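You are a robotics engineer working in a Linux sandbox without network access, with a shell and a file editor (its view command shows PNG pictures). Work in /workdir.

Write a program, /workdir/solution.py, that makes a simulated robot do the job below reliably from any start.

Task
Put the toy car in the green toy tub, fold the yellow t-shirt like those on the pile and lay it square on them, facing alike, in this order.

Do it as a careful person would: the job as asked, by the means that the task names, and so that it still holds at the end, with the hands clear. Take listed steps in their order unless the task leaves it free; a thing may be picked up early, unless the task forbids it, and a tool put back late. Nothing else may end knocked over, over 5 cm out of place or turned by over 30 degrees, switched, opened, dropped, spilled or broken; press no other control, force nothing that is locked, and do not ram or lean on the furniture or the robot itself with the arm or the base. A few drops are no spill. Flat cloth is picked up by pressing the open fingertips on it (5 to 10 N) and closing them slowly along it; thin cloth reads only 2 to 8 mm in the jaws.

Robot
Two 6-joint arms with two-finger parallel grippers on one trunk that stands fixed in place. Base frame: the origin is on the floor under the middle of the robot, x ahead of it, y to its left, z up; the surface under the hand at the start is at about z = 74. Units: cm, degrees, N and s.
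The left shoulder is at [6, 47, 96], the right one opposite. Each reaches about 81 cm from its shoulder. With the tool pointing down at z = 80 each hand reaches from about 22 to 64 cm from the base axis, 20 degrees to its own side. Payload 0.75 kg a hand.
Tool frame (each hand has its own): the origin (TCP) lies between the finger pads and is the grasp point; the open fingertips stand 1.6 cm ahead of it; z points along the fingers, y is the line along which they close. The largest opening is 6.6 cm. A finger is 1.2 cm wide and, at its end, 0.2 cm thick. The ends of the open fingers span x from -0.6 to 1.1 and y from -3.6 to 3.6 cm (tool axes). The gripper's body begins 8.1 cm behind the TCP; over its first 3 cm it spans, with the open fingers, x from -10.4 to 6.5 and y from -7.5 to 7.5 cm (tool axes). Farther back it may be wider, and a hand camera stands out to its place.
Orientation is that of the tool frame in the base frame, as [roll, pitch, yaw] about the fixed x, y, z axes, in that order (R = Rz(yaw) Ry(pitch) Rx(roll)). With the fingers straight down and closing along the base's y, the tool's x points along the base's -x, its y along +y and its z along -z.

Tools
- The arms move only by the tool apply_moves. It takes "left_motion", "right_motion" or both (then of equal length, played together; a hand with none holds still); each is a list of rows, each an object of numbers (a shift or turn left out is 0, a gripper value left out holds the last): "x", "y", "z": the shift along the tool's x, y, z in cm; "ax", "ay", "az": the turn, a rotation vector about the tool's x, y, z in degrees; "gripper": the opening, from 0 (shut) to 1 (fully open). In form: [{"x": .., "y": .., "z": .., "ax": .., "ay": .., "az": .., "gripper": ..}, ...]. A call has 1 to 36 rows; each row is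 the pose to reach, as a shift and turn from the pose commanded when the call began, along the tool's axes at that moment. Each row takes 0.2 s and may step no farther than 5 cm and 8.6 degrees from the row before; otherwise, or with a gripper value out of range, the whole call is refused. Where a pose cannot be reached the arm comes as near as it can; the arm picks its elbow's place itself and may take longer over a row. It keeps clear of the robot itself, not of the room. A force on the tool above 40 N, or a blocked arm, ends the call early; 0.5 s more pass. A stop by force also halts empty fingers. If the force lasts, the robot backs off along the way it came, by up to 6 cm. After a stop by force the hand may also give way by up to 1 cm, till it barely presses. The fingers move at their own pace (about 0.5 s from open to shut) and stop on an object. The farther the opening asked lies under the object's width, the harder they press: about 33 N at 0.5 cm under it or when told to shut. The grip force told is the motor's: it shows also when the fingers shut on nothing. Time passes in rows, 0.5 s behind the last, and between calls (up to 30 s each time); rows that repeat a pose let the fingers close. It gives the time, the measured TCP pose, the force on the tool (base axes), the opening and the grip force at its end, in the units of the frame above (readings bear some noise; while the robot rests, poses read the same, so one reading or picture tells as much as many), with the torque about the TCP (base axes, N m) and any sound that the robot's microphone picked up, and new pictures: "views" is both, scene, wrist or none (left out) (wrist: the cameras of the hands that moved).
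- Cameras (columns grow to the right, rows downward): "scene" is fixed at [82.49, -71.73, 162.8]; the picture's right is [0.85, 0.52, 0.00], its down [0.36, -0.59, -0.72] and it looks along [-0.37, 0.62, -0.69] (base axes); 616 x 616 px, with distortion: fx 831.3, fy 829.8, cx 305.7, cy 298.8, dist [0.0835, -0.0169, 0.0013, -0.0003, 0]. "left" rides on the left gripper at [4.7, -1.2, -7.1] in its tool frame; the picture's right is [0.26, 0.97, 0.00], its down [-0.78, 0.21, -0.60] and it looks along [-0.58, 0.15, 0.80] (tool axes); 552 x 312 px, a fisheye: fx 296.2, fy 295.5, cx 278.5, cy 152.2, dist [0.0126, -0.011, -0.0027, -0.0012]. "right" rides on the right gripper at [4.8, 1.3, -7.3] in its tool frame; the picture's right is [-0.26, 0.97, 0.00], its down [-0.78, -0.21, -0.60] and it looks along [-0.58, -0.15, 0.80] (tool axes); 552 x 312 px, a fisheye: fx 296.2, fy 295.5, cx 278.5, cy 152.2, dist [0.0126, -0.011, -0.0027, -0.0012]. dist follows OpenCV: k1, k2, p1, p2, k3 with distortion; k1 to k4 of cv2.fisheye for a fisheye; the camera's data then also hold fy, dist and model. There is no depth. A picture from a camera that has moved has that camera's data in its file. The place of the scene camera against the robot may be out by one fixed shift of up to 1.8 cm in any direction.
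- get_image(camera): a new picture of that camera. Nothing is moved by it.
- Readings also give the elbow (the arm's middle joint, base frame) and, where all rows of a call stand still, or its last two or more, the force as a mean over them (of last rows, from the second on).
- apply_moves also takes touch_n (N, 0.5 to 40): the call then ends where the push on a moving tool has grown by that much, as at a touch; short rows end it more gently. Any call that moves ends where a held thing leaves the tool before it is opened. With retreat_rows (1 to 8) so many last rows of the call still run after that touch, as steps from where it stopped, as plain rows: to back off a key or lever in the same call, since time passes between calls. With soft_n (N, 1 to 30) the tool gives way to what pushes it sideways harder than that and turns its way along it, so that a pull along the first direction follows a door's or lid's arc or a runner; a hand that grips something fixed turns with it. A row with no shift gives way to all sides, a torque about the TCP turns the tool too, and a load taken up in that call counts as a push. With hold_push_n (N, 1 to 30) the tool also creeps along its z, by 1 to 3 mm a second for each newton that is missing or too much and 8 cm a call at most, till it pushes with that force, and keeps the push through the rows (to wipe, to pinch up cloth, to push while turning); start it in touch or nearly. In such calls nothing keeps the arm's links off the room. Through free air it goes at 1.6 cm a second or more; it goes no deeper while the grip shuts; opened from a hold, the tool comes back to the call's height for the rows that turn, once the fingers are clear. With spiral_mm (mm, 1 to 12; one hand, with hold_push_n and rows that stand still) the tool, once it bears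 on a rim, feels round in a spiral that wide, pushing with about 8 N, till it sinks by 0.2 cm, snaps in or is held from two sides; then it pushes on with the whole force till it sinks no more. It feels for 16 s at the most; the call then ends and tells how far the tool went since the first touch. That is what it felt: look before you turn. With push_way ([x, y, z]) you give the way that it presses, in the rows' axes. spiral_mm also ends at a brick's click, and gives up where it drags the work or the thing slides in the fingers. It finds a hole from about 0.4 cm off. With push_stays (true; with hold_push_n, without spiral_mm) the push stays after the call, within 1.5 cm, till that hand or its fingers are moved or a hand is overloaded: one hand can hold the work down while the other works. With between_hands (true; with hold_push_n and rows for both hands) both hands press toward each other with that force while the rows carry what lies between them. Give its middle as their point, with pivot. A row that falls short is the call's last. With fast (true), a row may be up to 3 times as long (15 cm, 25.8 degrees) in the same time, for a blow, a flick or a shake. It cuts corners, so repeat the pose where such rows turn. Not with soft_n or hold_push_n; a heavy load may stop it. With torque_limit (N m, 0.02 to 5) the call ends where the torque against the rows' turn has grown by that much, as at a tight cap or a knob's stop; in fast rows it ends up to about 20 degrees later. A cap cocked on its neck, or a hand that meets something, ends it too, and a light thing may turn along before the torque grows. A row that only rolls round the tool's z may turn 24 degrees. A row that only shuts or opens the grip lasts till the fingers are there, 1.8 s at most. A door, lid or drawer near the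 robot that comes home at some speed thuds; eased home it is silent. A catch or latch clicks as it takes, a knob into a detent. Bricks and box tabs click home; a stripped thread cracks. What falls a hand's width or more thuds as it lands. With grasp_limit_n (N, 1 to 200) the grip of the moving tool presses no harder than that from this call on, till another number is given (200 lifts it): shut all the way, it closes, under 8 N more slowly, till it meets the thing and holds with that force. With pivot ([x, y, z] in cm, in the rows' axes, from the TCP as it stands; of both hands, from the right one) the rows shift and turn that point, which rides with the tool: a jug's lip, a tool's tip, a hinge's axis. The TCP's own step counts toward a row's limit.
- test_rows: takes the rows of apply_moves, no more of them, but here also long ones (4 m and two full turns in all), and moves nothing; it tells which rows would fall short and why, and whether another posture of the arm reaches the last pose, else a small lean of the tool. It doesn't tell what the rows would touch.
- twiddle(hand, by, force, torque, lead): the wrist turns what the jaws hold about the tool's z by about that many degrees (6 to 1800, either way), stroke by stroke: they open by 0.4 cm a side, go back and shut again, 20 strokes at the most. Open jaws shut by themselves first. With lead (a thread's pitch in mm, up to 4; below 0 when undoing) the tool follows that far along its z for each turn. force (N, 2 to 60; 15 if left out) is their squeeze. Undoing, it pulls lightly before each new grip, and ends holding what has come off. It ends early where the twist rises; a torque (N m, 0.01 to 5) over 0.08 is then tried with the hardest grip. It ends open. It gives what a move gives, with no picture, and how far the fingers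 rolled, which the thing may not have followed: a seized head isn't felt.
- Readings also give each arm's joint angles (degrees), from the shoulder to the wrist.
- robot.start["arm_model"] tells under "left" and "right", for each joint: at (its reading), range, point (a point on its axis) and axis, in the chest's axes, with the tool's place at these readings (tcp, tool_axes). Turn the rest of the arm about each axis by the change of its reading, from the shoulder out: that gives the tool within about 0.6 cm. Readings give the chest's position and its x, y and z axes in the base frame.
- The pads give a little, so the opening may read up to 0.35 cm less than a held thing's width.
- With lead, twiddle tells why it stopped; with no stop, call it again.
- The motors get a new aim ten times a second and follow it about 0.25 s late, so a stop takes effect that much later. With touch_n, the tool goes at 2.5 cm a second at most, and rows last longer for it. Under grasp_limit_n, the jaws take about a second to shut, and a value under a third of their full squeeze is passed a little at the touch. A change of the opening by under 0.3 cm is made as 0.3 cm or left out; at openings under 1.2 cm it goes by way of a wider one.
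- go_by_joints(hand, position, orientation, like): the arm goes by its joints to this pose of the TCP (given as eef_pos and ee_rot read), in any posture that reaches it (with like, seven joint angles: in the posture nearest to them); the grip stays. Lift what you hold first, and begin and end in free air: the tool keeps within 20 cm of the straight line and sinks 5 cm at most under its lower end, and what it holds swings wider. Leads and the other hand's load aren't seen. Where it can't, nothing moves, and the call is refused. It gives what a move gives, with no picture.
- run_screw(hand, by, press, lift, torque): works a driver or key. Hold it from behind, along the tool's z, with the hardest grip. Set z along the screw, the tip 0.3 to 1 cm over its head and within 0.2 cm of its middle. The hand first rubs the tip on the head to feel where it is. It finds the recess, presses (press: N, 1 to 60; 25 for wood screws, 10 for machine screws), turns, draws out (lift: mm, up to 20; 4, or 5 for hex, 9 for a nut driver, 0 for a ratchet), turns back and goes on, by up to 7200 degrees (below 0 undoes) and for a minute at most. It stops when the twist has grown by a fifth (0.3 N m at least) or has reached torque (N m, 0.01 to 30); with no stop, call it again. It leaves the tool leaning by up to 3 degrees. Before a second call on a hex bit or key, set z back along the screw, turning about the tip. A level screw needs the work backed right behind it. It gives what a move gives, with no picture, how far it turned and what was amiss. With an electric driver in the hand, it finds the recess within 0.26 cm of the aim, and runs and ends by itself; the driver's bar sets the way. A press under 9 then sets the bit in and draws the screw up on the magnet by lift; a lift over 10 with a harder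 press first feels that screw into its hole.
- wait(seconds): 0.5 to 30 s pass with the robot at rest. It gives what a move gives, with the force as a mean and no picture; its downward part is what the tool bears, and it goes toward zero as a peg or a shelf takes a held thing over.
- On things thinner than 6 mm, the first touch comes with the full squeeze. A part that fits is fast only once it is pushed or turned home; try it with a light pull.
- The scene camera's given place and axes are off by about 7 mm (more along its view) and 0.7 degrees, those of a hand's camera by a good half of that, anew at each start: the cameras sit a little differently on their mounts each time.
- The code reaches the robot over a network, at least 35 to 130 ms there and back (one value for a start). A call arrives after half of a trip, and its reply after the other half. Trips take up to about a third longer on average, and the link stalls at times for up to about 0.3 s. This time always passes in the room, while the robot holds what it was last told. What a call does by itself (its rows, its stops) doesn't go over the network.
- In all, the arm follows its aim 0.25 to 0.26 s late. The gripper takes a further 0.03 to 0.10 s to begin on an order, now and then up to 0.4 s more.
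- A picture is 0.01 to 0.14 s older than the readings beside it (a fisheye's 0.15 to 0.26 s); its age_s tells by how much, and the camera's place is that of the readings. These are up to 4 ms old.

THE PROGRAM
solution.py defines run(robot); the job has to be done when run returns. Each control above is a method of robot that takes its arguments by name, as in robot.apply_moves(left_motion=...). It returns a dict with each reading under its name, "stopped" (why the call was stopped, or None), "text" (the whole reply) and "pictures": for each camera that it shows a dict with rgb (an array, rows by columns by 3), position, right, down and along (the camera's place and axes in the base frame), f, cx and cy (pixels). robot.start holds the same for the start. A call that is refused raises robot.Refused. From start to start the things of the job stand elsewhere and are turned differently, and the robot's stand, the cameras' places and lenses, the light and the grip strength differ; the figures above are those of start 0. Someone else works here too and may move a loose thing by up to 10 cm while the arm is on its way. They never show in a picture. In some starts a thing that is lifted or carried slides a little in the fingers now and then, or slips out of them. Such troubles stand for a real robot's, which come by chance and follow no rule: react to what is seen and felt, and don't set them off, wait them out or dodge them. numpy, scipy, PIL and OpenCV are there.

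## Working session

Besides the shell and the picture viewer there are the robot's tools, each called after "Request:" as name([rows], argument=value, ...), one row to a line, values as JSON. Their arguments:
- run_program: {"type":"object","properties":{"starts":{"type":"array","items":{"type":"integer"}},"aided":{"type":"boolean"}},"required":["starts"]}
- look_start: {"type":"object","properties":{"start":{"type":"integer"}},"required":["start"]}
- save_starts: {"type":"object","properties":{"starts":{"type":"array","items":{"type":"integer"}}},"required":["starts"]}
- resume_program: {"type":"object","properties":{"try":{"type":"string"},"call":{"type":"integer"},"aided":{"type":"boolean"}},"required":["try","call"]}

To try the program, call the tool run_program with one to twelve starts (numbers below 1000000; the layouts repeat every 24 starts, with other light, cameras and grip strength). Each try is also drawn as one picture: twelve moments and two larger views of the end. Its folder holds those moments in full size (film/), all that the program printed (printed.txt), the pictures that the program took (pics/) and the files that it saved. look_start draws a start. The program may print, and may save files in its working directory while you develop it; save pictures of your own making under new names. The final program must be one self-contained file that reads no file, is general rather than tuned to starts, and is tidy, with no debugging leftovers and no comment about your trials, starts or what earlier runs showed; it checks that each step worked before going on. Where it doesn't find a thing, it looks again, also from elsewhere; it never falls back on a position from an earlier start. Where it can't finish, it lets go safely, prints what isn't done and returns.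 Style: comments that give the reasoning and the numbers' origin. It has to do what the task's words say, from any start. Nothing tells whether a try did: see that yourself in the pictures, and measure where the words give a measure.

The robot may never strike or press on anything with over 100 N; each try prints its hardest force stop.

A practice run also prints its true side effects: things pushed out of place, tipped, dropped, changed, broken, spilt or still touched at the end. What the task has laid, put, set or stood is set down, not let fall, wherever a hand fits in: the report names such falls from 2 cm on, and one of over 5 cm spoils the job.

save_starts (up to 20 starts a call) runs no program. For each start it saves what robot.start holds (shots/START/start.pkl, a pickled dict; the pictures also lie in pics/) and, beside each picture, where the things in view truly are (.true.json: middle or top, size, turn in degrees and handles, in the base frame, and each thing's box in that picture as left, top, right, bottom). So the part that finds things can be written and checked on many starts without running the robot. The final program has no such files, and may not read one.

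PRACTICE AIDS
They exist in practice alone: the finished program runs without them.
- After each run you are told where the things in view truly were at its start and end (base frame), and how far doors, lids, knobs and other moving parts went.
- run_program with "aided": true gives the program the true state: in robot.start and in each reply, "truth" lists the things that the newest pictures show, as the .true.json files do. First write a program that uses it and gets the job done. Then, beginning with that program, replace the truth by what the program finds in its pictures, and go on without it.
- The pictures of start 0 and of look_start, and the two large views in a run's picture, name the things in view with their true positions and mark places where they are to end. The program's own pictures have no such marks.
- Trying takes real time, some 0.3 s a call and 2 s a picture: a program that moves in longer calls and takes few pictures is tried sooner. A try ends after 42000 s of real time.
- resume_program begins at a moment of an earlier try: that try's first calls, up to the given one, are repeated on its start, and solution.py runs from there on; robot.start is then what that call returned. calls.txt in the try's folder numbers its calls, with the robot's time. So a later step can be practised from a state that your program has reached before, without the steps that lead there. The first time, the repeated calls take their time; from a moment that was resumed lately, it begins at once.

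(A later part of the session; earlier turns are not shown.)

```bash
cd /workdir && sed -n 1,520p solution.py
```

```text
"""Put the toy car in the tub, fold the yellow t-shirt and lay it on the pile.

The left hand moves the car. The right hand does all the cloth work, since it alone
reaches both the shirt and the pile. The shirt lies face down, so its sides and then
its hem are folded onto its back, and the packet is turned over on its way to the pile.
Lengths are in cm and angles in degrees.
"""
import cv2
import numpy as np
from scipy.optimize import least_squares
from scipy.spatial.transform import Rotation
from scipy.stats import theilslopes

UP = np.array([0.0, 0.0, 1.0])
TABLE = 74.0        # height of the work top, from the robot's description
TIP = 1.6           # the fingertips stand this far ahead of the TCP
JAWS = 6.6          # the largest opening
# The front of the gripper's body and the ends of the open fingers, in tool axes from the fingertips.
BODY = np.array([(x, y, -8.1 - TIP) for x in (-10.4, -2, 6.5) for y in (-7.5, 7.5)])
HAND = np.vstack([BODY, [(0, -3.6, 0), (0, 3.6, 0)]])
STAND = 18.2, 87.0  # the robot keeps its hands out of the space behind this x and under this z


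class Unfinished(Exception):
    """A step could not be done; the message tells why."""


# ---------------------------------------------------------------- geometry

def unit(vector):
    vector = np.asarray(vector, float)
    return vector / np.linalg.norm(vector)


def wrap(angle, period=360.0):
    return (angle + period / 2) % period - period / 2


def heading(yaw):
    return np.array([np.cos(np.radians(yaw)), np.sin(np.radians(yaw)), 0.0])


def azimuth(vector):
    return np.degrees(np.arctan2(vector[1], vector[0]))


def turned(rotvec):
    return Rotation.from_rotvec(rotvec).as_matrix()


def spin(axis, angle):
    return turned(unit(axis) * np.radians(angle))


def tool(yaw, lean=0.0, roll=0.0):
    """Tool axes with the fingers down and the jaws closing across the azimuth `yaw`.

    `lean` points the fingers toward that azimuth, `roll` toward its left.
    """
    return spin(UP, yaw) @ spin([1, 0, 0], roll) @ spin([0, -1, 0], lean) @ np.diag([-1.0, 1.0, -1.0])


class Frame:
    """A flat frame on the table: `a` runs along the azimuth `yaw`, `b` to its left."""

    def __init__(self, origin, yaw):
        self.origin = np.array(origin[:2], float)
        self.yaw = wrap(yaw)
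        self.ahead, self.left = heading(yaw), heading(yaw + 90)
        self.axes = np.array([self.ahead[:2], self.left[:2]])

    def at(self, a, b, z=TABLE):
        return np.append(self.origin + np.array([a, b]) @ self.axes, z)

    def local(self, points):
        return (np.asarray(points)[..., :2] - self.origin) @ self.axes.T

    def moved(self, a, b, turn=0.0):
        return Frame(self.at(a, b), self.yaw + turn)


def mirrored(half):
    """The closed outline, counter-clockwise, whose left half (b >= 0) is given from near to far."""
    half = np.array(half, float)
    return np.vstack([half * [1, -1], half[::-1]])


def segments(chain):
    """Starts, spans and outward normals of the pieces of a counter-clockwise chain of points."""
    starts, spans = chain[:-1], np.diff(chain, axis=0)
    real = np.linalg.norm(spans, axis=1) > 1e-6
    starts, spans = starts[real], spans[real]
    return starts, spans, spans[:, ::-1] * [1, -1] / np.linalg.norm(spans, axis=1)[:, None]


def nearest_pieces(chain, points, normals):
    """For each edge point: distance to the nearest piece that faces its way, that piece's
    normal, and the offset along this normal."""
    starts, spans, outward = segments(chain)
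    offsets = points[:, None] - starts
    share = np.clip((offsets * spans).sum(2) / (spans ** 2).sum(1), 0, 1)
    distance = np.linalg.norm(offsets - share[..., None] * spans, axis=2)
    distance[normals @ outward.T < 0.7] += 100.0        # over 45 degrees apart: another edge
    rows, piece = np.arange(len(points)), distance.argmin(1)
    return distance[rows, piece], outward[piece], (offsets[rows, piece] * outward[piece]).sum(1)


def register(chain, edge, frame, gate=5.0):
    """Shift and turn `frame` until `chain` lies on the seen edge.

    Returns the frame and the share of the chain's length that has seen edge on it.
    """
    points, normals = edge
    if len(points) < 10:
        return frame, 0.0
    middle = chain.mean(0)
    for reach in np.geomspace(gate, 0.8, 12):           # narrow the gate as the fit settles
        local = frame.local(points)
        distance, outward, offset = nearest_pieces(chain, local, normals @ frame.axes.T)
        weight = (distance < reach) / (1 + (2 * offset / reach) ** 2)
        lever = local - middle
        slopes = np.c_[outward, lever[:, 0] * outward[:, 1] - lever[:, 1] * outward[:, 0]]
        damping = np.diag([2.0, 2.0, 100.0])            # what no edge shows stays as it was
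        a, b, turn = np.linalg.solve(slopes.T * weight @ slopes + damping, slopes.T @ (weight * offset))
        frame = frame.moved(*(middle + [a, b]), np.degrees(turn)).moved(*-middle)
    starts, spans, _ = segments(chain)
    marks = np.vstack([start + span * np.arange(0, 1, 0.5 / np.linalg.norm(span))[:, None]
                       for start, span in zip(starts, spans)])
    gaps = np.linalg.norm(marks[:, None] - frame.local(points), axis=2).min(1)
    return frame, float((gaps < 0.8).mean())


# ---------------------------------------------------------------- arms

class Arm:
    """One arm. Poses are (fingertip point, tool axes) as they truly are in the room.

    The readings come from the motors and are some degrees off. `fault` holds the offsets of
    the six joints, the hand camera's shift and turn on its mount, and a shift of the whole
    arm; `calibrate` finds them, and every pose is converted with them.
    """

    # How large these faults are expected to be. The wrist's are the "2 to 6 degrees" of the
    # robot's description; the others keep the fingertips within its "some millimetres".
    spread = np.array([0.7, 0.7, 1.0, 2.5, 3.0, 3.0] + [0.3] * 3 + [0.4] * 3 + [0.35, 0.35, 0.7])

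    def __init__(self, robot, side):
        self.robot, self.side, self.reply = robot, side, robot.start
        model = robot.start["arm_model"][side]
        joints = np.array(model["point"], float)
        self.shoulder = joints[1] + robot.start["chest position"]
        self.upper = np.linalg.norm(joints[3] - joints[1])
        self.fore = np.linalg.norm(joints[5] - joints[3])
        self.hand = np.linalg.norm(model["tcp"] - joints[5]) + TIP
        self.fault = np.zeros(15)
        self.aim = self.reading()       # rows count from the commanded pose, so keep track of it
        self.grip = 1.0
        self.obstacles = {}             # the frames of things to keep clear of, by their kind
        tip, axes = self.aim
        self.lens = axes.T @ (robot.start["pictures"][side]["position"] - tip)
        # The joints' offsets leave the fingertips about right in the middle of the work space.
        middle = np.array([45.0, self.shoulder[1] / 2, 85.0])
        _, hinges, pivots = self.posture(middle, tool(0))
        self.neutral = np.cross(hinges, middle - pivots).T

    # -- kinematics

    def posture(self, tip, axes):
        """(span to the wrist, forearm roll, wrist pitch, hand roll), joint axes, points on them."""
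        wrist = tip - self.hand * axes[:, 2]
        out = wrist - self.shoulder
        span = np.linalg.norm(out)
        level = unit(out * [1, 1, 0])
        across = np.cross(UP, level)
        cosine = (self.upper ** 2 + span ** 2 - self.fore ** 2) / (2 * self.upper * span)
        rise = np.arcsin(out[2] / span) + np.arccos(np.clip(cosine, -1, 1))
        elbow = self.shoulder + self.upper * (np.cos(rise) * level + np.sin(rise) * UP)
        fore, fingers = unit(wrist - elbow), axes[:, 2]
        hinge = unit(np.cross(fore, fingers) + 1e-9 * across)
        angles = np.degrees([np.arctan2(np.cross(across, hinge) @ fore, across @ hinge),
                             np.arccos(np.clip(fore @ fingers, -1, 1)),
                             np.arctan2(np.cross(hinge, axes[:, 1]) @ fingers, hinge @ axes[:, 1])])
        return ((span, *angles), np.array([UP, across, across, fore, hinge, fingers]),
                np.array([self.shoulder, self.shoulder, elbow, wrist, wrist, wrist]))

    def gain(self, pose, camera=None):
        """The matrix from `fault` to the shift and turn of the fingertips, or of the camera."""
        _, hinges, pivots = self.posture(*pose)
        point = pose[0] if camera is None else camera
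        gain = np.zeros((6, 15))
        gain[:3, :6] = np.radians(np.cross(hinges, point - pivots).T - self.neutral)
        gain[3:, :6] = np.radians(hinges.T)
        gain[:3, 12:] = np.eye(3)
        if camera is not None:
            gain[:3, 6:9], gain[3:, 9:12] = pose[1], np.radians(pose[1])
        return gain

    def convert(self, pose, sign):
        """From a pose as read to the true one (sign 1), or back (sign -1)."""
        error = sign * self.gain(pose) @ self.fault
        return pose[0] + error[:3], turned(error[3:]) @ pose[1]

    def reaches(self, tip, axes, span=58.0):
        """Whether the pose is well inside the joints' ranges. The arm is 60.6 long to the
        wrist; near that stretch it sags, and its reckoned force nears the 40 N stop."""
        (length, fore_roll, pitch, hand_roll), _, _ = self.posture(*self.convert((tip, axes), -1))
        hand = tip + HAND @ axes.T
        on_stand = np.any((hand[:, 0] < STAND[0]) & (hand[:, 2] < STAND[1]))
        return (14 < length < span and 12 < pitch < 118 and abs(fore_roll) < 140 and abs(hand_roll) < 165
                and not on_stand and (tip + BODY @ axes.T)[:, 2].min() > TABLE + 0.2)

    def bumps(self, tip, axes):
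        """Whether the gripper's body comes within 4 cm of an obstacle's sides and 1 cm of its top."""
        body = tip + BODY @ axes.T
        return any(np.any(np.all(np.abs(frame.local(body)) < [kind.length / 2 + 4, kind.width / 2 + 4], axis=1)
                          & (body[:, 2] < kind.height + 1.5))
                   for kind, frame in self.obstacles.items())

    def tilted(self, tip, axes, span=58.0):
        """The least lean from or toward the shoulder that brings the pose in reach, and that pose."""
        across = heading(azimuth(tip - self.shoulder) - 90)
        for lean in sorted(range(-44, 90, 2), key=abs):
            if self.reaches(tip, spin(across, lean) @ axes, span):
                return abs(lean), (tip, spin(across, lean) @ axes)
        return np.inf, None

    def stance(self, tip, yaw, roll=0.0, lean=0.0, most=46):
        """The pose at `tip`, tilted no more than the reach asks. The hand gives up its roll
        rather than tilt by more than `most` degrees, or bump into something."""
        options = []
        for share in np.linspace(1, 0, 11 if roll else 2):
            cost, pose = self.tilted(tip, tool(yaw, lean, roll * share), 58.5 - 0.5 * share)
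            options.append((cost + 100 * bool(pose and self.bumps(*pose)), pose))
            if options[-1][0] <= most:
                break
        pose = min(options, key=lambda option: option[0])[1]
        if pose is None:
            raise Unfinished("the %s hand doesn't reach %s" % (self.side, np.round(tip)))
        return pose

    def level_stance(self, tip, yaw, roll=0.0):
        """As `stance`, with both fingertips at one height; if need be the jaws give up some of
        their yaw for it. Beyond 45 degrees of lean the gripper's body would near the table."""
        radial = wrap(azimuth(tip - self.shoulder) - yaw, 180)
        for share in np.linspace(0, 1, 5):
            for lean in sorted(range(-44, 45, 2), key=abs):
                axes = tool(yaw + share * radial, lean, roll)
                if self.reaches(tip, axes, 58 + share):
                    return tip, axes
        raise Unfinished("the %s hand doesn't reach %s" % (self.side, np.round(tip)))

    # -- readings

    def reading(self):
        axes = Rotation.from_euler("xyz", self.reply[self.side + "_ee_rot"], degrees=True).as_matrix()
        return np.array(self.reply[self.side + "_eef_pos"], float) + TIP * axes[:, 2], axes

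    def pose(self):
        return self.convert(self.reading(), 1)

    def goal(self):
        return self.convert(self.aim, 1)

    def opening(self):
        return self.reply[self.side + "_opening"]

    def squeeze(self):
        return self.reply[self.side + "_grasp_force"]

    # -- moves

    def send(self, poses, **options):
        """One call through poses given as read. Returns whether it ran to its end."""
        tip, axes = self.aim
        rows = []
        for point, turn in poses:
            shift = axes.T @ (point - tip) - TIP * (axes.T @ turn[:, 2] - UP)
            rotvec = np.degrees(Rotation.from_matrix(axes.T @ turn).as_rotvec())
            values = [*shift, *rotvec, self.grip]
            rows.append(dict(zip(("x", "y", "z", "ax", "ay", "az", "gripper"), map(float, values))))
        self.reply = self.robot.apply_moves(**{self.side + "_motion": rows}, **options)
        self.aim = poses[-1]
        if self.reply["stopped"] or "out of reach" in self.reply["text"]:
            self.aim = self.reading()
            return False
        if "hold_push_n" in options:    # the aim has crept to about 0.8 under the hand
            self.aim = np.append(self.aim[0][:2], self.reading()[0][2] - 0.8), self.aim[1]
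        return True

    def move(self, *poses, opening=None, step=4.0, turn=7.0, rest=0, **options):
        """Go through the poses on straight lines, by `step` cm and `turn` degrees a row at most."""
        if opening is not None:
            self.grip = min(1.0, opening / JAWS)
        rows, (tip, axes) = [], self.aim
        for pose in poses:
            to_tip, to_axes = self.convert(pose, -1)
            rotvec = Rotation.from_matrix(axes.T @ to_axes).as_rotvec()
            count = int(np.ceil(max(np.linalg.norm(to_tip - tip) / step,
                                    np.degrees(np.linalg.norm(rotvec)) / turn, 1e-6)))
            rows += [(tip + (to_tip - tip) * k, axes @ turned(rotvec * k))
                     for k in np.arange(1, count + 1) / count]
            tip, axes = to_tip, to_axes
        rows += [(tip, axes)] * rest
        return all(self.send(rows[i:i + 36], **options) for i in range(0, len(rows), 36))

    def stay(self, rows, opening=None, **options):
        return self.move(opening=opening, rest=rows, **options)

    def pushing(self, force):
        """The options for a push straight down."""
        return dict(hold_push_n=force, push_way=[float(v) for v in self.aim[1].T @ -UP])

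    def shortfall(self, tip):
        """What friction and sag have left between the fingertips and `tip`."""
        return tip - self.pose()[0]

    def travel(self, pose, opening=None):
        """Go to a pose through free air: first up, then over, then down."""
        clear = TABLE + 10.0            # over the tub, the pile and the robot's own stand
        for _ in range(3):              # friction alone can set off a force stop
            start, way = self.goal(), []
            if np.linalg.norm((pose[0] - start[0])[:2]) > 3 or np.trace(pose[1].T @ start[1]) < 2.5:
                first, last = (self.raised(end, max(clear, end[0][2])) for end in (start, pose))
                way = [first] * int(start[0][2] < clear - 1) + [self.midway(first, last), last]
            if self.move(*way, pose, opening=opening, rest=1):
                return
        raise Unfinished("the %s arm is blocked: %s" % (self.side, self.reply["stopped"]))

    def midway(self, first, last):
        """The pose between two, with the hand's roll halfway: its joint can't pass 180 degrees."""
        tip, fingers = (first[0] + last[0]) / 2, unit(first[1][:, 2] + last[1][:, 2])
        axes = Rotation.align_vectors([fingers, first[1][:, 1]], [UP, [0, 1, 0]], [1e4, 1])[0].as_matrix()
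        rolls = [self.posture(*pose)[0][3] for pose in (first, last, (tip, axes))]
        return tip, axes @ spin(UP, (rolls[0] + rolls[1]) / 2 - rolls[2])

    def raised(self, pose, height):
        """The pose lifted to `height`, and drawn toward the shoulder if that keeps it in reach."""
        tip = np.append(pose[0][:2], height)
        inward = unit((self.shoulder - tip) * [1, 1, 0])
        back = next((d for d in range(10) if self.reaches(tip + d * inward, pose[1], 58.5)), 0)
        return tip + back * inward, pose[1]

    # -- looking

    def viewpoint(self, target, yaw, distance, slant=0.0):
        """The pose that shows `target` between the open fingertips, from about `distance` away and
        `slant` degrees off the vertical, or as near to that as the arm reaches. None if there is none."""
        sight = unit(-self.lens)
        offset = np.degrees(np.arctan2(-sight[0], sight[2]))
        wishes = sorted((nearer + 0.4 * abs(more) + 0.1 * abs(swing), nearer, more, swing)
                        for nearer in np.arange(0, distance / 3, 2)
                        for more in range(-20, 45, 4) for swing in (0, -25, 25))
        for _, nearer, more, swing in wishes:
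            axes = tool(yaw + swing, slant + more - offset)
            tip = target - axes @ sight * (distance - nearer - np.linalg.norm(self.lens))
            if tip[0] > min(STAND[0] + 4, target[0] - 1) and self.reaches(tip, axes, 57.0):
                return tip, axes
        return None

    def look(self, target, yaw, distance, slant=0.0):
        """A picture from that viewpoint."""
        pose = self.viewpoint(target, yaw, distance, slant)
        if pose is None:
            raise Unfinished("the %s hand can't look at %s" % (self.side, np.round(target)))
        self.travel(pose, opening=JAWS)
        # A push leaves the commanded height uncertain; here it is seen free of load.
        self.aim = self.aim[0] + 0.5 * UP * (self.reading()[0] - self.aim[0]), self.aim[1]
        return self.picture()

    def picture(self):
        reply = self.robot.get_image(camera=self.side)
        return self.view(reply)

    def view(self, reply):
        picture = reply["pictures"][self.side]
        return View(picture, self, self.gain(self.reading(), np.array(picture["position"])))

    def park(self):
        """Set down what the jaws may still hold, and go out of the way."""
        if self.grip == 0:
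            tip, axes = self.goal()
            self.move((np.append(tip[:2], TABLE + 1.5), axes), step=0.5, touch_n=12)
            self.stay(3, opening=self.opening() + 2)
        self.travel(self.stance(np.array([32.0, 0.8 * self.shoulder[1], TABLE + 24]), 0), opening=JAWS)


class SceneCamera:
    """The fixed camera; `fault` is its shift (up to 1.8 + 0.7 cm) and turn (0.7 degrees)."""

    spread = np.array([1.3] * 3 + [0.6] * 3)

    def __init__(self, robot):
        self.robot, self.fault = robot, np.zeros(6)

    def picture(self):
        reply = self.robot.get_image(camera="scene")
        return self.view(reply)

    def view(self, reply):
        return View(reply["pictures"]["scene"], self, np.diag([1.0] * 3 + [np.radians(1)] * 3))


# ---------------------------------------------------------------- seeing

class View:
    """A picture with its camera, placed by what its owner's `fault` is at the time of use."""

    def __init__(self, picture, owner, gain):
        self.owner, self.gain = owner, gain
        self.told = (np.array(picture["position"], float),
                     np.array([picture[name] for name in ("right", "down", "along")], float))
        self.focal = picture["f"]
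        self.matrix = np.array([[picture["f"], 0, picture["cx"]], [0, picture["fy"], picture["cy"]], [0, 0, 1.0]])
        self.dist = np.array(picture["dist"], float)
        self.fisheye = picture["model"] == "fisheye"
        self.sort_colours(picture["rgb"])

    def sort_colours(self, rgb):
        """Sort the pixels by colour ratios, which shadows leave alone. In logarithms,
        green / blue is about 0.4 on wood and 1.0 on the shirt, red / green 0.25 on both,
        0.9 on red paint, -0.4 on the tub and -0.25 on the blue shirt."""
        red, green, blue = (cv2.GaussianBlur(rgb.astype(np.float32), (0, 0), 0.8) + 3).transpose(2, 0, 1)
        redness, yellowness = np.log(red / green), np.log(green / blue)
        bright = np.maximum(np.maximum(red, green), blue)
        warm = (redness > 0.03) & (redness < 0.5) & (bright > 50)
        values, limit = yellowness[warm & (yellowness > 0.2)], 0.68
        for _ in range(5):      # the colour cast differs, so put the limit midway between the two
            low, high = values[values < limit], values[values > limit]
            if min(len(low), len(high)) > 500:
                limit = np.clip((np.median(low) + np.median(high)) / 2, 0.56, 0.8)
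        masks = {"yellow": warm & (yellowness > limit),
                 "red": (redness > 0.62) & (yellowness < 0.75) & (bright > 45),
                 "green": (redness < -0.1) & (yellowness > 0.55) & (bright > 35),
                 "blue": (redness < -0.03) & (yellowness < -0.1) & (bright > 45)}
        self.masks = {name: cv2.morphologyEx(mask.astype(np.uint8), cv2.MORPH_OPEN, np.ones((3, 3)))
                      for name, mask in masks.items()}
        # The robot is dark grey. Where it shows, the picture tells nothing about the table.
        grey = (bright < 0.55 * np.percentile(bright, 75)) & (np.abs(redness) + np.abs(yellowness) < 0.75)
        dark = (grey | (bright < 35)) & ~(masks["blue"] & (yellowness < -0.2))
        self.hidden = cv2.morphologyEx(dark.astype(np.uint8), cv2.MORPH_OPEN, np.ones((5, 5)))
        self.hidden = cv2.dilate(self.hidden, np.ones((9, 9)))
        self.hidden[:3] = self.hidden[-3:] = self.hidden[:, :3] = self.hidden[:, -3:] = 1

    def shows_moved(self, colour, before):
        """Whether over a twentieth of the colour shows where the fixed camera saw none `before`."""
        was, now = cv2.dilate(before.masks[colour] | before.hidden, np.ones((9, 9))), self.masks[colour]
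        return (now > was).sum() > 0.05 * now.sum()

    def camera(self):
        error = self.gain @ self.owner.fault
        return self.told[0] + error[:3], self.told[1] @ turned(error[3:]).T

    def rays(self, pixels):
        """Unit rays in the camera's axes."""
        pixels = np.asarray(pixels, float).reshape(-1, 1, 2)
        undistort = cv2.fisheye.undistortPoints if self.fisheye else cv2.undistortPoints
        rays = np.c_[undistort(pixels, self.matrix, self.dist)[:, 0], np.ones(len(pixels))]
        return rays / np.linalg.norm(rays, axis=1)[:, None]

    def ground(self, rays, height):
        """Where the rays meet the level plane at `height`, and how far off that is."""
        position, axes = self.camera()
        rays = rays @ axes
        ranges = (height - position[2]) / np.minimum(rays[:, 2], -0.05)
        return position[:2] + rays[:, :2] * ranges[:, None], ranges

    def pixels(self, points):
        """Where points of the room show in the picture; far outside it if they don't."""
        position, axes = self.camera()
        local = (points.reshape(-1, 3) - position) @ axes.T
        outside = local[:, 2] < (0.4 if self.fisheye else 0.8) * np.linalg.norm(local, axis=1)
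        local[outside] = UP
        project = cv2.fisheye.projectPoints if self.fisheye else cv2.projectPoints
        pixels = project(local[:, None], np.zeros(3), np.zeros(3), self.matrix, self.dist)[0][:, 0]
        pixels[outside] = -1000
        return pixels.reshape(*points.shape[:-1], 2).astype(np.float32)

    def border(self, colour):
        """Rays through the outer border of the colour's patches, and through pixels just outside it."""
        mask = self.masks[colour]
        contours = [c[:, 0] for c in cv2.findContours(mask, cv2.RETR_EXTERNAL, cv2.CHAIN_APPROX_NONE)[0]
                    if cv2.contourArea(c) > 200]
        inner, outer = [np.zeros((0, 2))], [np.zeros((0, 2))]
        for contour in contours:
            along = np.roll(contour, -3, 0) - np.roll(contour, 3, 0) + 1e-3
            along /= np.linalg.norm(along, axis=1)[:, None]
            seen = self.hidden[contour[:, 1], contour[:, 0]] == 0
            # The border runs half a pixel outside the patch's last pixels.
            pixels = (contour + 0.5 * along[:, ::-1] * [-1, 1])[seen]
            inner.append(pixels)
            outer.append(pixels + along[seen])
        inner, outer = np.vstack(inner), np.vstack(outer)
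        return (self.rays(inner), self.rays(outer)) if len(inner) else (np.zeros((0, 3)),) * 2

    def on_plane(self, border, height):
        """A border's points on the plane at `height`, their outward normals and their ranges."""
        points, ranges = self.ground(border[0], height)
        along = self.ground(border[1], height)[0] - points
        return points, along[:, ::-1] * [1, -1] / (np.linalg.norm(along, axis=1)[:, None] + 1e-9), ranges


def seen_edge(views, colour, height):
    """The colour's border in all the views, as points on a level plane and outward normals."""
    parts = [view.on_plane(view.border(colour), height) for view in views]
    return np.vstack([part[0] for part in parts]), np.vstack([part[1] for part in parts])


class Plan:
    """The views' votes on a level grid: above 0 where the colour shows, below 0 where another does."""

    def __init__(self, views, colour, height, frame, half_size, cell):
        self.frame, self.cell = frame, cell
        self.half = np.round(np.array(half_size) / cell).astype(int)
        a, b = np.meshgrid(*(np.arange(-n, n + 1) * cell for n in self.half))
        points = np.dstack([frame.origin + np.dstack([a, b]) @ frame.axes, np.full(a.shape, height)])
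        self.votes = np.zeros(a.shape, np.float32)
        for view in views:
            vote = np.where(view.masks[colour], 1, np.where(view.hidden, 0, -1)).astype(np.float32)
            self.votes += cv2.remap(vote, view.pixels(points), None, cv2.INTER_NEAREST)
```

Request:
run_program(starts=[192,193,195,197,198,199,202,206,209,211,213,215])

```text
start 192: the program ran to its end; ended at 278 s after 154 calls; force stops 0; side effects: none; picture: runs/060_start192/film.png
truly, at the start (base frame, cm): toy car middle [36.4, 4.7, 76.2], turned 9.0 degrees; toy tub top [56.8, 14.3, 74.4], turned -116.0 degrees; yellow t-shirt middle [53.1, -23.9, 74.2], its own corners (two of the hem, then the upper outer ends) [[32.2, -43.3, 74.2], [28.1, -10.2, 74.2], [61.4, 2.5, 74.3], [67.6, -47.6, 74.3]], the middle of its top edge [73.2, -21.5, 74.2], 100% lying open; green toy tub middle [56.8, 14.3, 76.2], turned -116.0 degrees; folded blue t-shirt middle [47.9, -66.8, 77.1], turned -109.0 degrees; folded red t-shirt middle [48.8, -66.6, 75.0], turned -111.0 degrees
truly, at the end (base frame, cm): toy car middle [56.4, 14.5, 76.6], turned 65.0 degrees; toy tub top [56.8, 14.3, 74.4], turned -116.0 degrees; yellow t-shirt middle [46.7, -67.2, 79.7], its own corners (two of the hem, then the upper outer ends) [[54.9, -70.4, 78.8], [53.7, -71.1, 79.4], [52.9, -66.0, 79.2], [51.6, -71.6, 80.5]], the middle of its top edge [56.9, -71.4, 78.3], 26% lying open; folded blue t-shirt middle [47.9, -66.8, 77.1], turned -109.0 degrees; green toy tub middle [56.8, 14.3, 76.2], turned -116.0 degrees; folded red t-shirt middle [48.8, -66.6, 75.0], turned -111.0 degrees
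The shirt is folded to 22.0 x 18.1 cm and lies within 1.6 cm of the pile's edges.

start 193: the program ran to its end; ended at 307 s after 162 calls; force stops 0; side effects: none; picture: runs/060_start193/film.png
truly, at the start (base frame, cm): toy car middle [44.7, 14.8, 76.2], turned -85.0 degrees; toy tub top [65.0, 18.6, 74.4], turned -72.0 degrees; yellow t-shirt middle [57.1, -18.2, 74.2], its own corners (two of the hem, then the upper outer ends) [[36.2, -37.6, 74.2], [32.1, -4.5, 74.2], [65.4, 8.2, 74.3], [71.6, -41.9, 74.3]], the middle of its top edge [77.2, -15.8, 74.2], 100% lying open; green toy tub middle [65.0, 18.6, 76.2], turned -72.0 degrees
truly, at the end (base frame, cm): toy car middle [64.8, 18.9, 76.6], turned -68.0 degrees; toy tub top [65.0, 18.6, 74.4], turned -72.0 degrees; yellow t-shirt middle [50.8, -60.5, 79.6], its own corners (two of the hem, then the upper outer ends) [[60.8, -58.7, 79.0], [51.8, -59.8, 79.1], [55.1, -56.1, 79.2], [56.6, -62.8, 80.1]], the middle of its top edge [61.9, -58.5, 78.7], 26% lying open; folded blue t-shirt middle [52.0, -59.9, 77.1], turned -82.0 degrees; folded red t-shirt middle [53.2, -58.8, 75.0], turned -84.0 degrees
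The shirt is folded to 21.9 x 18.9 cm and lies within 0.8 cm of the pile's edges.

start 195: the program ran to its end; ended at 306 s after 156 calls; force stops 0; side effects: none; picture: runs/060_start195/film.png
truly, at the start (base frame, cm): toy car middle [22.9, -3.1, 76.2], turned -28.0 degrees; toy tub top [43.2, 8.4, 74.4], turned -88.0 degrees; yellow t-shirt middle [48.1, -23.9, 74.2], its own corners (two of the hem, then the upper outer ends) [[27.2, -43.3, 74.2], [23.1, -10.2, 74.2], [56.4, 2.5, 74.3], [62.6, -47.6, 74.3]], the middle of its top edge [68.2, -21.5, 74.2], 100% lying open; green toy tub middle [43.2, 8.4, 76.2], turned -88.0 degrees; folded blue t-shirt middle [44.7, -66.3, 77.1], turned -72.0 degrees; folded red t-shirt middle [45.7, -65.2, 75.0], turned -75.0 degrees
truly, at the end (base frame, cm): toy car middle [43.2, 7.6, 76.6], turned -89.0 degrees; toy tub top [43.2, 8.4, 74.4], turned -88.0 degrees; yellow t-shirt middle [44.2, -66.4, 79.6], its own corners (two of the hem, then the upper outer ends) [[52.5, -65.3, 78.5], [53.0, -67.5, 78.9], [47.3, -60.1, 79.5], [50.7, -68.3, 80.7]], the middle of its top edge [54.5, -62.6, 78.3], 26% lying open; folded blue t-shirt middle [44.7, -66.3, 77.1], turned -72.0 degrees; green toy tub middle [43.2, 8.4, 76.2], turned -88.0 degrees; folded red t-shirt middle [45.7, -65.2, 75.0], turned -75.0 degrees
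The shirt is folded to 22.2 x 19.4 cm and lies within 1.2 cm of the pile's edges.

start 197: the program ran to its end; ended at 350 s after 181 calls; force stops 0; side effects: none; picture: runs/060_start197/film.png
truly, at the start (base frame, cm): toy car middle [46.3, 12.7, 76.2], turned -65.0 degrees; toy tub top [64.2, 23.8, 74.4], turned -94.0 degrees; yellow t-shirt middle [58.1, -18.9, 74.2], its own corners (two of the hem, then the upper outer ends) [[37.2, -38.3, 74.2], [33.1, -5.2, 74.2], [66.4, 7.6, 74.3], [72.6, -42.5, 74.3]], the middle of its top edge [78.2, -16.4, 74.2], 100% lying open; green toy tub middle [64.2, 23.8, 76.2], turned -94.0 degrees
truly, at the end (base frame, cm): toy car middle [63.4, 24.3, 76.6], turned -79.0 degrees; toy tub top [63.5, 23.9, 74.4], turned -90.0 degrees; yellow t-shirt middle [50.4, -64.1, 79.6], its own corners (two of the hem, then the upper outer ends) [[55.9, -62.9, 79.7], [58.6, -63.3, 78.5], [53.5, -57.3, 79.6], [56.9, -62.2, 80.2]], the middle of its top edge [61.3, -60.0, 78.3], 27% lying open; folded blue t-shirt middle [50.6, -63.3, 77.1], turned -72.0 degrees; folded red t-shirt middle [51.5, -62.2, 75.0], turned -75.0 degrees; green toy tub middle [63.5, 23.9, 76.2], turned -90.0 degrees
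The shirt is folded to 22.3 x 18.4 cm and lies within 1.2 cm of the pile's edges.

start 198: the program ran to its end; ended at 295 s after 148 calls; force stops 0; side effects: none; picture: runs/060_start198/film.png
truly, at the start (base frame, cm): toy car middle [37.2, 13.2, 76.2], turned 60.0 degrees; toy tub top [49.0, -1.8, 74.4], turned -93.0 degrees; yellow t-shirt middle [58.8, -28.1, 74.2], its own corners (two of the hem, then the upper outer ends) [[37.8, -47.4, 74.2], [33.8, -14.4, 74.2], [67.2, -1.7, 74.3], [73.2, -51.8, 74.3]], the middle of its top edge [78.9, -25.7, 74.2], 100% lying open; green toy tub middle [49.0, -1.8, 76.2], turned -93.0 degrees
truly, at the end (base frame, cm): toy car middle [48.8, -1.5, 76.6], turned 89.0 degrees; toy tub top [49.0, -1.8, 74.4], turned -93.0 degrees; yellow t-shirt middle [51.6, -72.1, 79.8], its own corners (two of the hem, then the upper outer ends) [[59.2, -72.2, 79.1], [59.9, -75.7, 78.4], [56.4, -67.5, 79.0], [57.8, -74.5, 80.0]], the middle of its top edge [63.0, -70.6, 78.1], 27% lying open
The shirt is folded to 21.9 x 19.6 cm and lies within 1.1 cm of the pile's edges.

start 199: the program ran to its end; ended at 295 s after 166 calls; force stops 0; side effects: none; picture: runs/060_start199/film.png
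truly, at the start (base frame, cm): toy car middle [36.6, 20.1, 76.2], turned 141.0 degrees; toy tub top [49.7, 20.3, 74.4], turned -97.0 degrees; yellow t-shirt middle [58.1, -18.9, 74.2], its own corners (two of the hem, then the upper outer ends) [[37.2, -38.3, 74.2], [33.1, -5.2, 74.2], [66.4, 7.6, 74.3], [72.6, -42.5, 74.3]], the middle of its top edge [78.2, -16.4, 74.2], 100% lying open; green toy tub middle [49.7, 20.3, 76.2], turned -97.0 degrees
truly, at the end (base frame, cm): toy car middle [49.6, 19.6, 76.6], turned -94.0 degrees; toy tub top [49.7, 20.3, 74.4], turned -97.0 degrees; yellow t-shirt middle [57.4, -55.6, 79.7], its own corners (two of the hem, then the upper outer ends) [[65.0, -54.0, 78.3], [60.0, -59.0, 79.5], [60.7, -49.0, 78.6], [64.3, -58.4, 79.9]], the middle of its top edge [68.1, -54.0, 78.5], 25% lying open; green toy tub middle [49.7, 20.3, 76.2], turned -97.0 degrees; folded blue t-shirt middle [58.3, -56.0, 77.1], turned -85.0 degrees; folded red t-shirt middle [59.5, -55.3, 75.0], turned -88.0 degrees
The shirt is folded to 22.2 x 18.3 cm and lies within 1.2 cm of the pile's edges.

start 202: the program ran to its end; ended at 291 s after 161 calls; force stops 0; side effects: none; picture: runs/060_start202/film.png
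truly, at the start (base frame, cm): toy car middle [38.5, 15.1, 76.2], turned -146.0 degrees; toy tub top [54.1, 12.3, 74.4], turned -96.0 degrees; yellow t-shirt middle [59.9, -24.9, 74.2], its own corners (two of the hem, then the upper outer ends) [[38.7, -44.0, 74.2], [35.1, -10.9, 74.2], [68.6, 1.4, 74.3], [74.1, -48.7, 74.3]], the middle of its top edge [80.1, -22.7, 74.2], 100% lying open; green toy tub middle [54.1, 12.3, 76.2], turned -96.0 degrees
truly, at the end (base frame, cm): toy car middle [53.5, 12.6, 76.6], turned -96.0 degrees; toy tub top [54.1, 12.3, 74.4], turned -96.0 degrees; yellow t-shirt middle [46.1, -66.6, 79.6], its own corners (two of the hem, then the upper outer ends) [[55.2, -64.4, 78.3], [53.4, -70.0, 78.4], [50.7, -62.8, 79.4], [52.5, -68.9, 80.1]], the middle of its top edge [57.3, -66.8, 78.5], 26% lying open; folded blue t-shirt middle [46.7, -67.0, 77.1], turned -95.0 degrees; folded red t-shirt middle [47.7, -67.2, 75.0], turned -98.0 degrees; green toy tub middle [54.1, 12.3, 76.2], turned -96.0 degrees
The shirt is folded to 22.3 x 18.9 cm and lies within 1.0 cm of the pile's edges.

start 206: the program ran to its end; ended at 319 s after 165 calls; force stops 0; side effects: none; picture: runs/060_start206/film.png
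truly, at the start (base frame, cm): toy car middle [33.0, 9.9, 76.2], turned 150.0 degrees; toy tub top [46.3, 10.5, 74.4], turned -102.0 degrees; yellow t-shirt middle [58.0, -24.0, 74.2], its own corners (two of the hem, then the upper outer ends) [[36.9, -43.2, 74.2], [33.1, -10.2, 74.2], [66.5, 2.4, 74.3], [72.3, -47.8, 74.3]], the middle of its top edge [78.2, -21.7, 74.2], 100% lying open; green toy tub middle [46.3, 10.5, 76.2], turned -102.0 degrees
truly, at the end (base frame, cm): toy car middle [45.9, 10.1, 76.6], turned 78.0 degrees; toy tub top [46.3, 10.5, 74.4], turned -102.0 degrees; yellow t-shirt middle [50.0, -61.5, 79.5], its own corners (two of the hem, then the upper outer ends) [[57.5, -57.1, 79.3], [57.3, -64.0, 79.5], [54.0, -56.7, 79.7], [56.5, -60.4, 79.7]], the middle of its top edge [61.3, -58.8, 78.3], 28% lying open; folded blue t-shirt middle [50.6, -61.8, 77.1], turned -78.0 degrees; green toy tub middle [46.3, 10.5, 76.2], turned -102.0 degrees; folded red t-shirt middle [51.7, -60.6, 75.0], turned -80.0 degrees
The shirt is folded to 22.4 x 19.3 cm and lies within 1.3 cm of the pile's edges.

start 209: the program ran to its end; ended at 301 s after 157 calls; force stops 0; side effects: none; picture: runs/060_start209/film.png
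truly, at the start (base frame, cm): toy car middle [36.5, 15.7, 76.2], turned 119.0 degrees; toy tub top [49.0, 10.8, 74.4], turned -87.0 degrees; yellow t-shirt middle [55.7, -24.0, 74.2], its own corners (two of the hem, then the upper outer ends) [[36.0, -44.6, 74.2], [29.9, -11.9, 74.2], [62.3, 2.9, 74.3], [71.7, -46.7, 74.3]], the middle of its top edge [75.6, -20.2, 74.2], 100% lying open; green toy tub middle [49.0, 10.8, 76.2], turned -87.0 degrees; folded blue t-shirt middle [52.7, -63.4, 77.1], turned -83.0 degrees; folded red t-shirt middle [53.9, -62.5, 75.0], turned -86.0 degrees
truly, at the end (base frame, cm): toy car middle [49.1, 10.4, 76.6], turned 91.0 degrees; toy tub top [49.0, 10.8, 74.4], turned -87.0 degrees; yellow t-shirt middle [52.4, -63.9, 79.5], its own corners (two of the hem, then the upper outer ends) [[61.4, -62.0, 79.1], [60.9, -64.1, 79.5], [55.7, -57.7, 79.0], [58.8, -65.9, 80.6]], the middle of its top edge [62.8, -62.8, 78.6], 25% lying open; green toy tub middle [49.0, 10.8, 76.2], turned -87.0 degrees; folded blue t-shirt middle [52.7, -63.4, 77.1], turned -83.0 degrees; folded red t-shirt middle [53.9, -62.5, 75.0], turned -86.0 degrees
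The shirt is folded to 21.5 x 17.9 cm and lies within 1.0 cm of the pile's edges.

start 211: the program ran to its end; ended at 265 s after 145 calls; force stops 0; side effects: none; picture: runs/060_start211/film.png
truly, at the start (base frame, cm): toy car middle [33.2, 13.9, 76.2], turned 155.0 degrees; toy tub top [56.4, 13.9, 74.4], turned -86.0 degrees; yellow t-shirt middle [54.5, -22.8, 74.2], its own corners (two of the hem, then the upper outer ends) [[33.4, -41.9, 74.2], [29.6, -8.9, 74.2], [63.1, 3.6, 74.3], [68.8, -46.6, 74.3]], the middle of its top edge [74.7, -20.5, 74.2], 100% lying open; green toy tub middle [56.4, 13.9, 76.2], turned -86.0 degrees
truly, at the end (base frame, cm): toy car middle [56.2, 13.9, 76.6], turned 94.0 degrees; toy tub top [56.4, 13.9, 74.4], turned -86.0 degrees; yellow t-shirt middle [43.7, -67.4, 79.6], its own corners (two of the hem, then the upper outer ends) [[52.8, -69.4, 79.0], [51.6, -72.4, 79.0], [49.0, -63.4, 79.1], [47.5, -72.8, 80.4]], the middle of its top edge [54.2, -68.7, 78.7], 25% lying open; folded blue t-shirt middle [45.2, -66.8, 77.1], turned -104.0 degrees; folded red t-shirt middle [46.2, -66.8, 75.0], turned -106.0 degrees; green toy tub middle [56.4, 13.9, 76.2], turned -86.0 degrees
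The shirt is folded to 21.5 x 19.8 cm and lies within 2.3 cm of the pile's edges.

start 213: the program ran to its end; ended at 296 s after 163 calls; force stops 0; side effects: none; picture: runs/060_start213/film.png
truly, at the start (base frame, cm): toy car middle [33.4, 9.0, 76.2], turned 15.0 degrees; toy tub top [48.8, 27.5, 74.4], turned -120.0 degrees; yellow t-shirt middle [48.1, -13.9, 74.2], its own corners (two of the hem, then the upper outer ends) [[27.2, -33.3, 74.2], [23.1, -0.2, 74.2], [56.4, 12.5, 74.3], [62.6, -37.5, 74.3]], the middle of its top edge [68.2, -11.4, 74.2], 100% lying open; green toy tub middle [48.8, 27.5, 76.2], turned -120.0 degrees
truly, at the end (base frame, cm): toy car middle [48.9, 27.5, 76.6], turned 59.0 degrees; toy tub top [48.8, 27.5, 74.4], turned -120.0 degrees; yellow t-shirt middle [41.1, -54.8, 79.7], its own corners (two of the hem, then the upper outer ends) [[49.4, -52.1, 78.9], [49.5, -57.4, 78.3], [43.6, -48.0, 79.2], [47.9, -55.9, 80.1]], the middle of its top edge [51.7, -51.2, 78.3], 26% lying open; folded blue t-shirt middle [42.4, -54.9, 77.1], turned -71.0 degrees; folded red t-shirt middle [43.3, -53.9, 75.0], turned -74.0 degrees; green toy tub middle [48.8, 27.5, 76.2], turned -120.0 degrees
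The shirt is folded to 22.3 x 19.2 cm and lies within 1.8 cm of the pile's edges.

start 215: the program ran to its end; ended at 306 s after 165 calls; force stops 0; side effects: none; picture: runs/060_start215/film.png
truly, at the start (base frame, cm): toy car middle [34.0, 2.9, 76.2], turned 119.0 degrees; toy tub top [49.0, 14.5, 74.4], turned -65.0 degrees; yellow t-shirt middle [47.6, -24.0, 74.2], its own corners (two of the hem, then the upper outer ends) [[27.6, -44.3, 74.2], [22.0, -11.5, 74.2], [54.6, 2.8, 74.3], [63.2, -46.9, 74.3]], the middle of its top edge [67.6, -20.5, 74.2], 100% lying open; green toy tub middle [49.0, 14.5, 76.2], turned -65.0 degrees
truly, at the end (base frame, cm): toy car middle [49.4, 14.1, 76.6], turned -64.0 degrees; toy tub top [49.0, 14.5, 74.4], turned -65.0 degrees; yellow t-shirt middle [41.7, -67.2, 79.6], its own corners (two of the hem, then the upper outer ends) [[49.9, -70.1, 78.6], [40.6, -66.2, 79.2], [48.4, -64.7, 79.1], [47.2, -71.9, 80.5]], the middle of its top edge [52.0, -72.2, 78.8], 25% lying open; green toy tub middle [49.0, 14.5, 76.2], turned -65.0 degrees; folded blue t-shirt middle [42.2, -67.8, 77.1], turned -111.0 degrees; folded red t-shirt middle [43.1, -67.5, 75.0], turned -113.0 degrees
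The shirt is folded to 21.9 x 17.9 cm and lies within 1.1 cm of the pile's edges.
```

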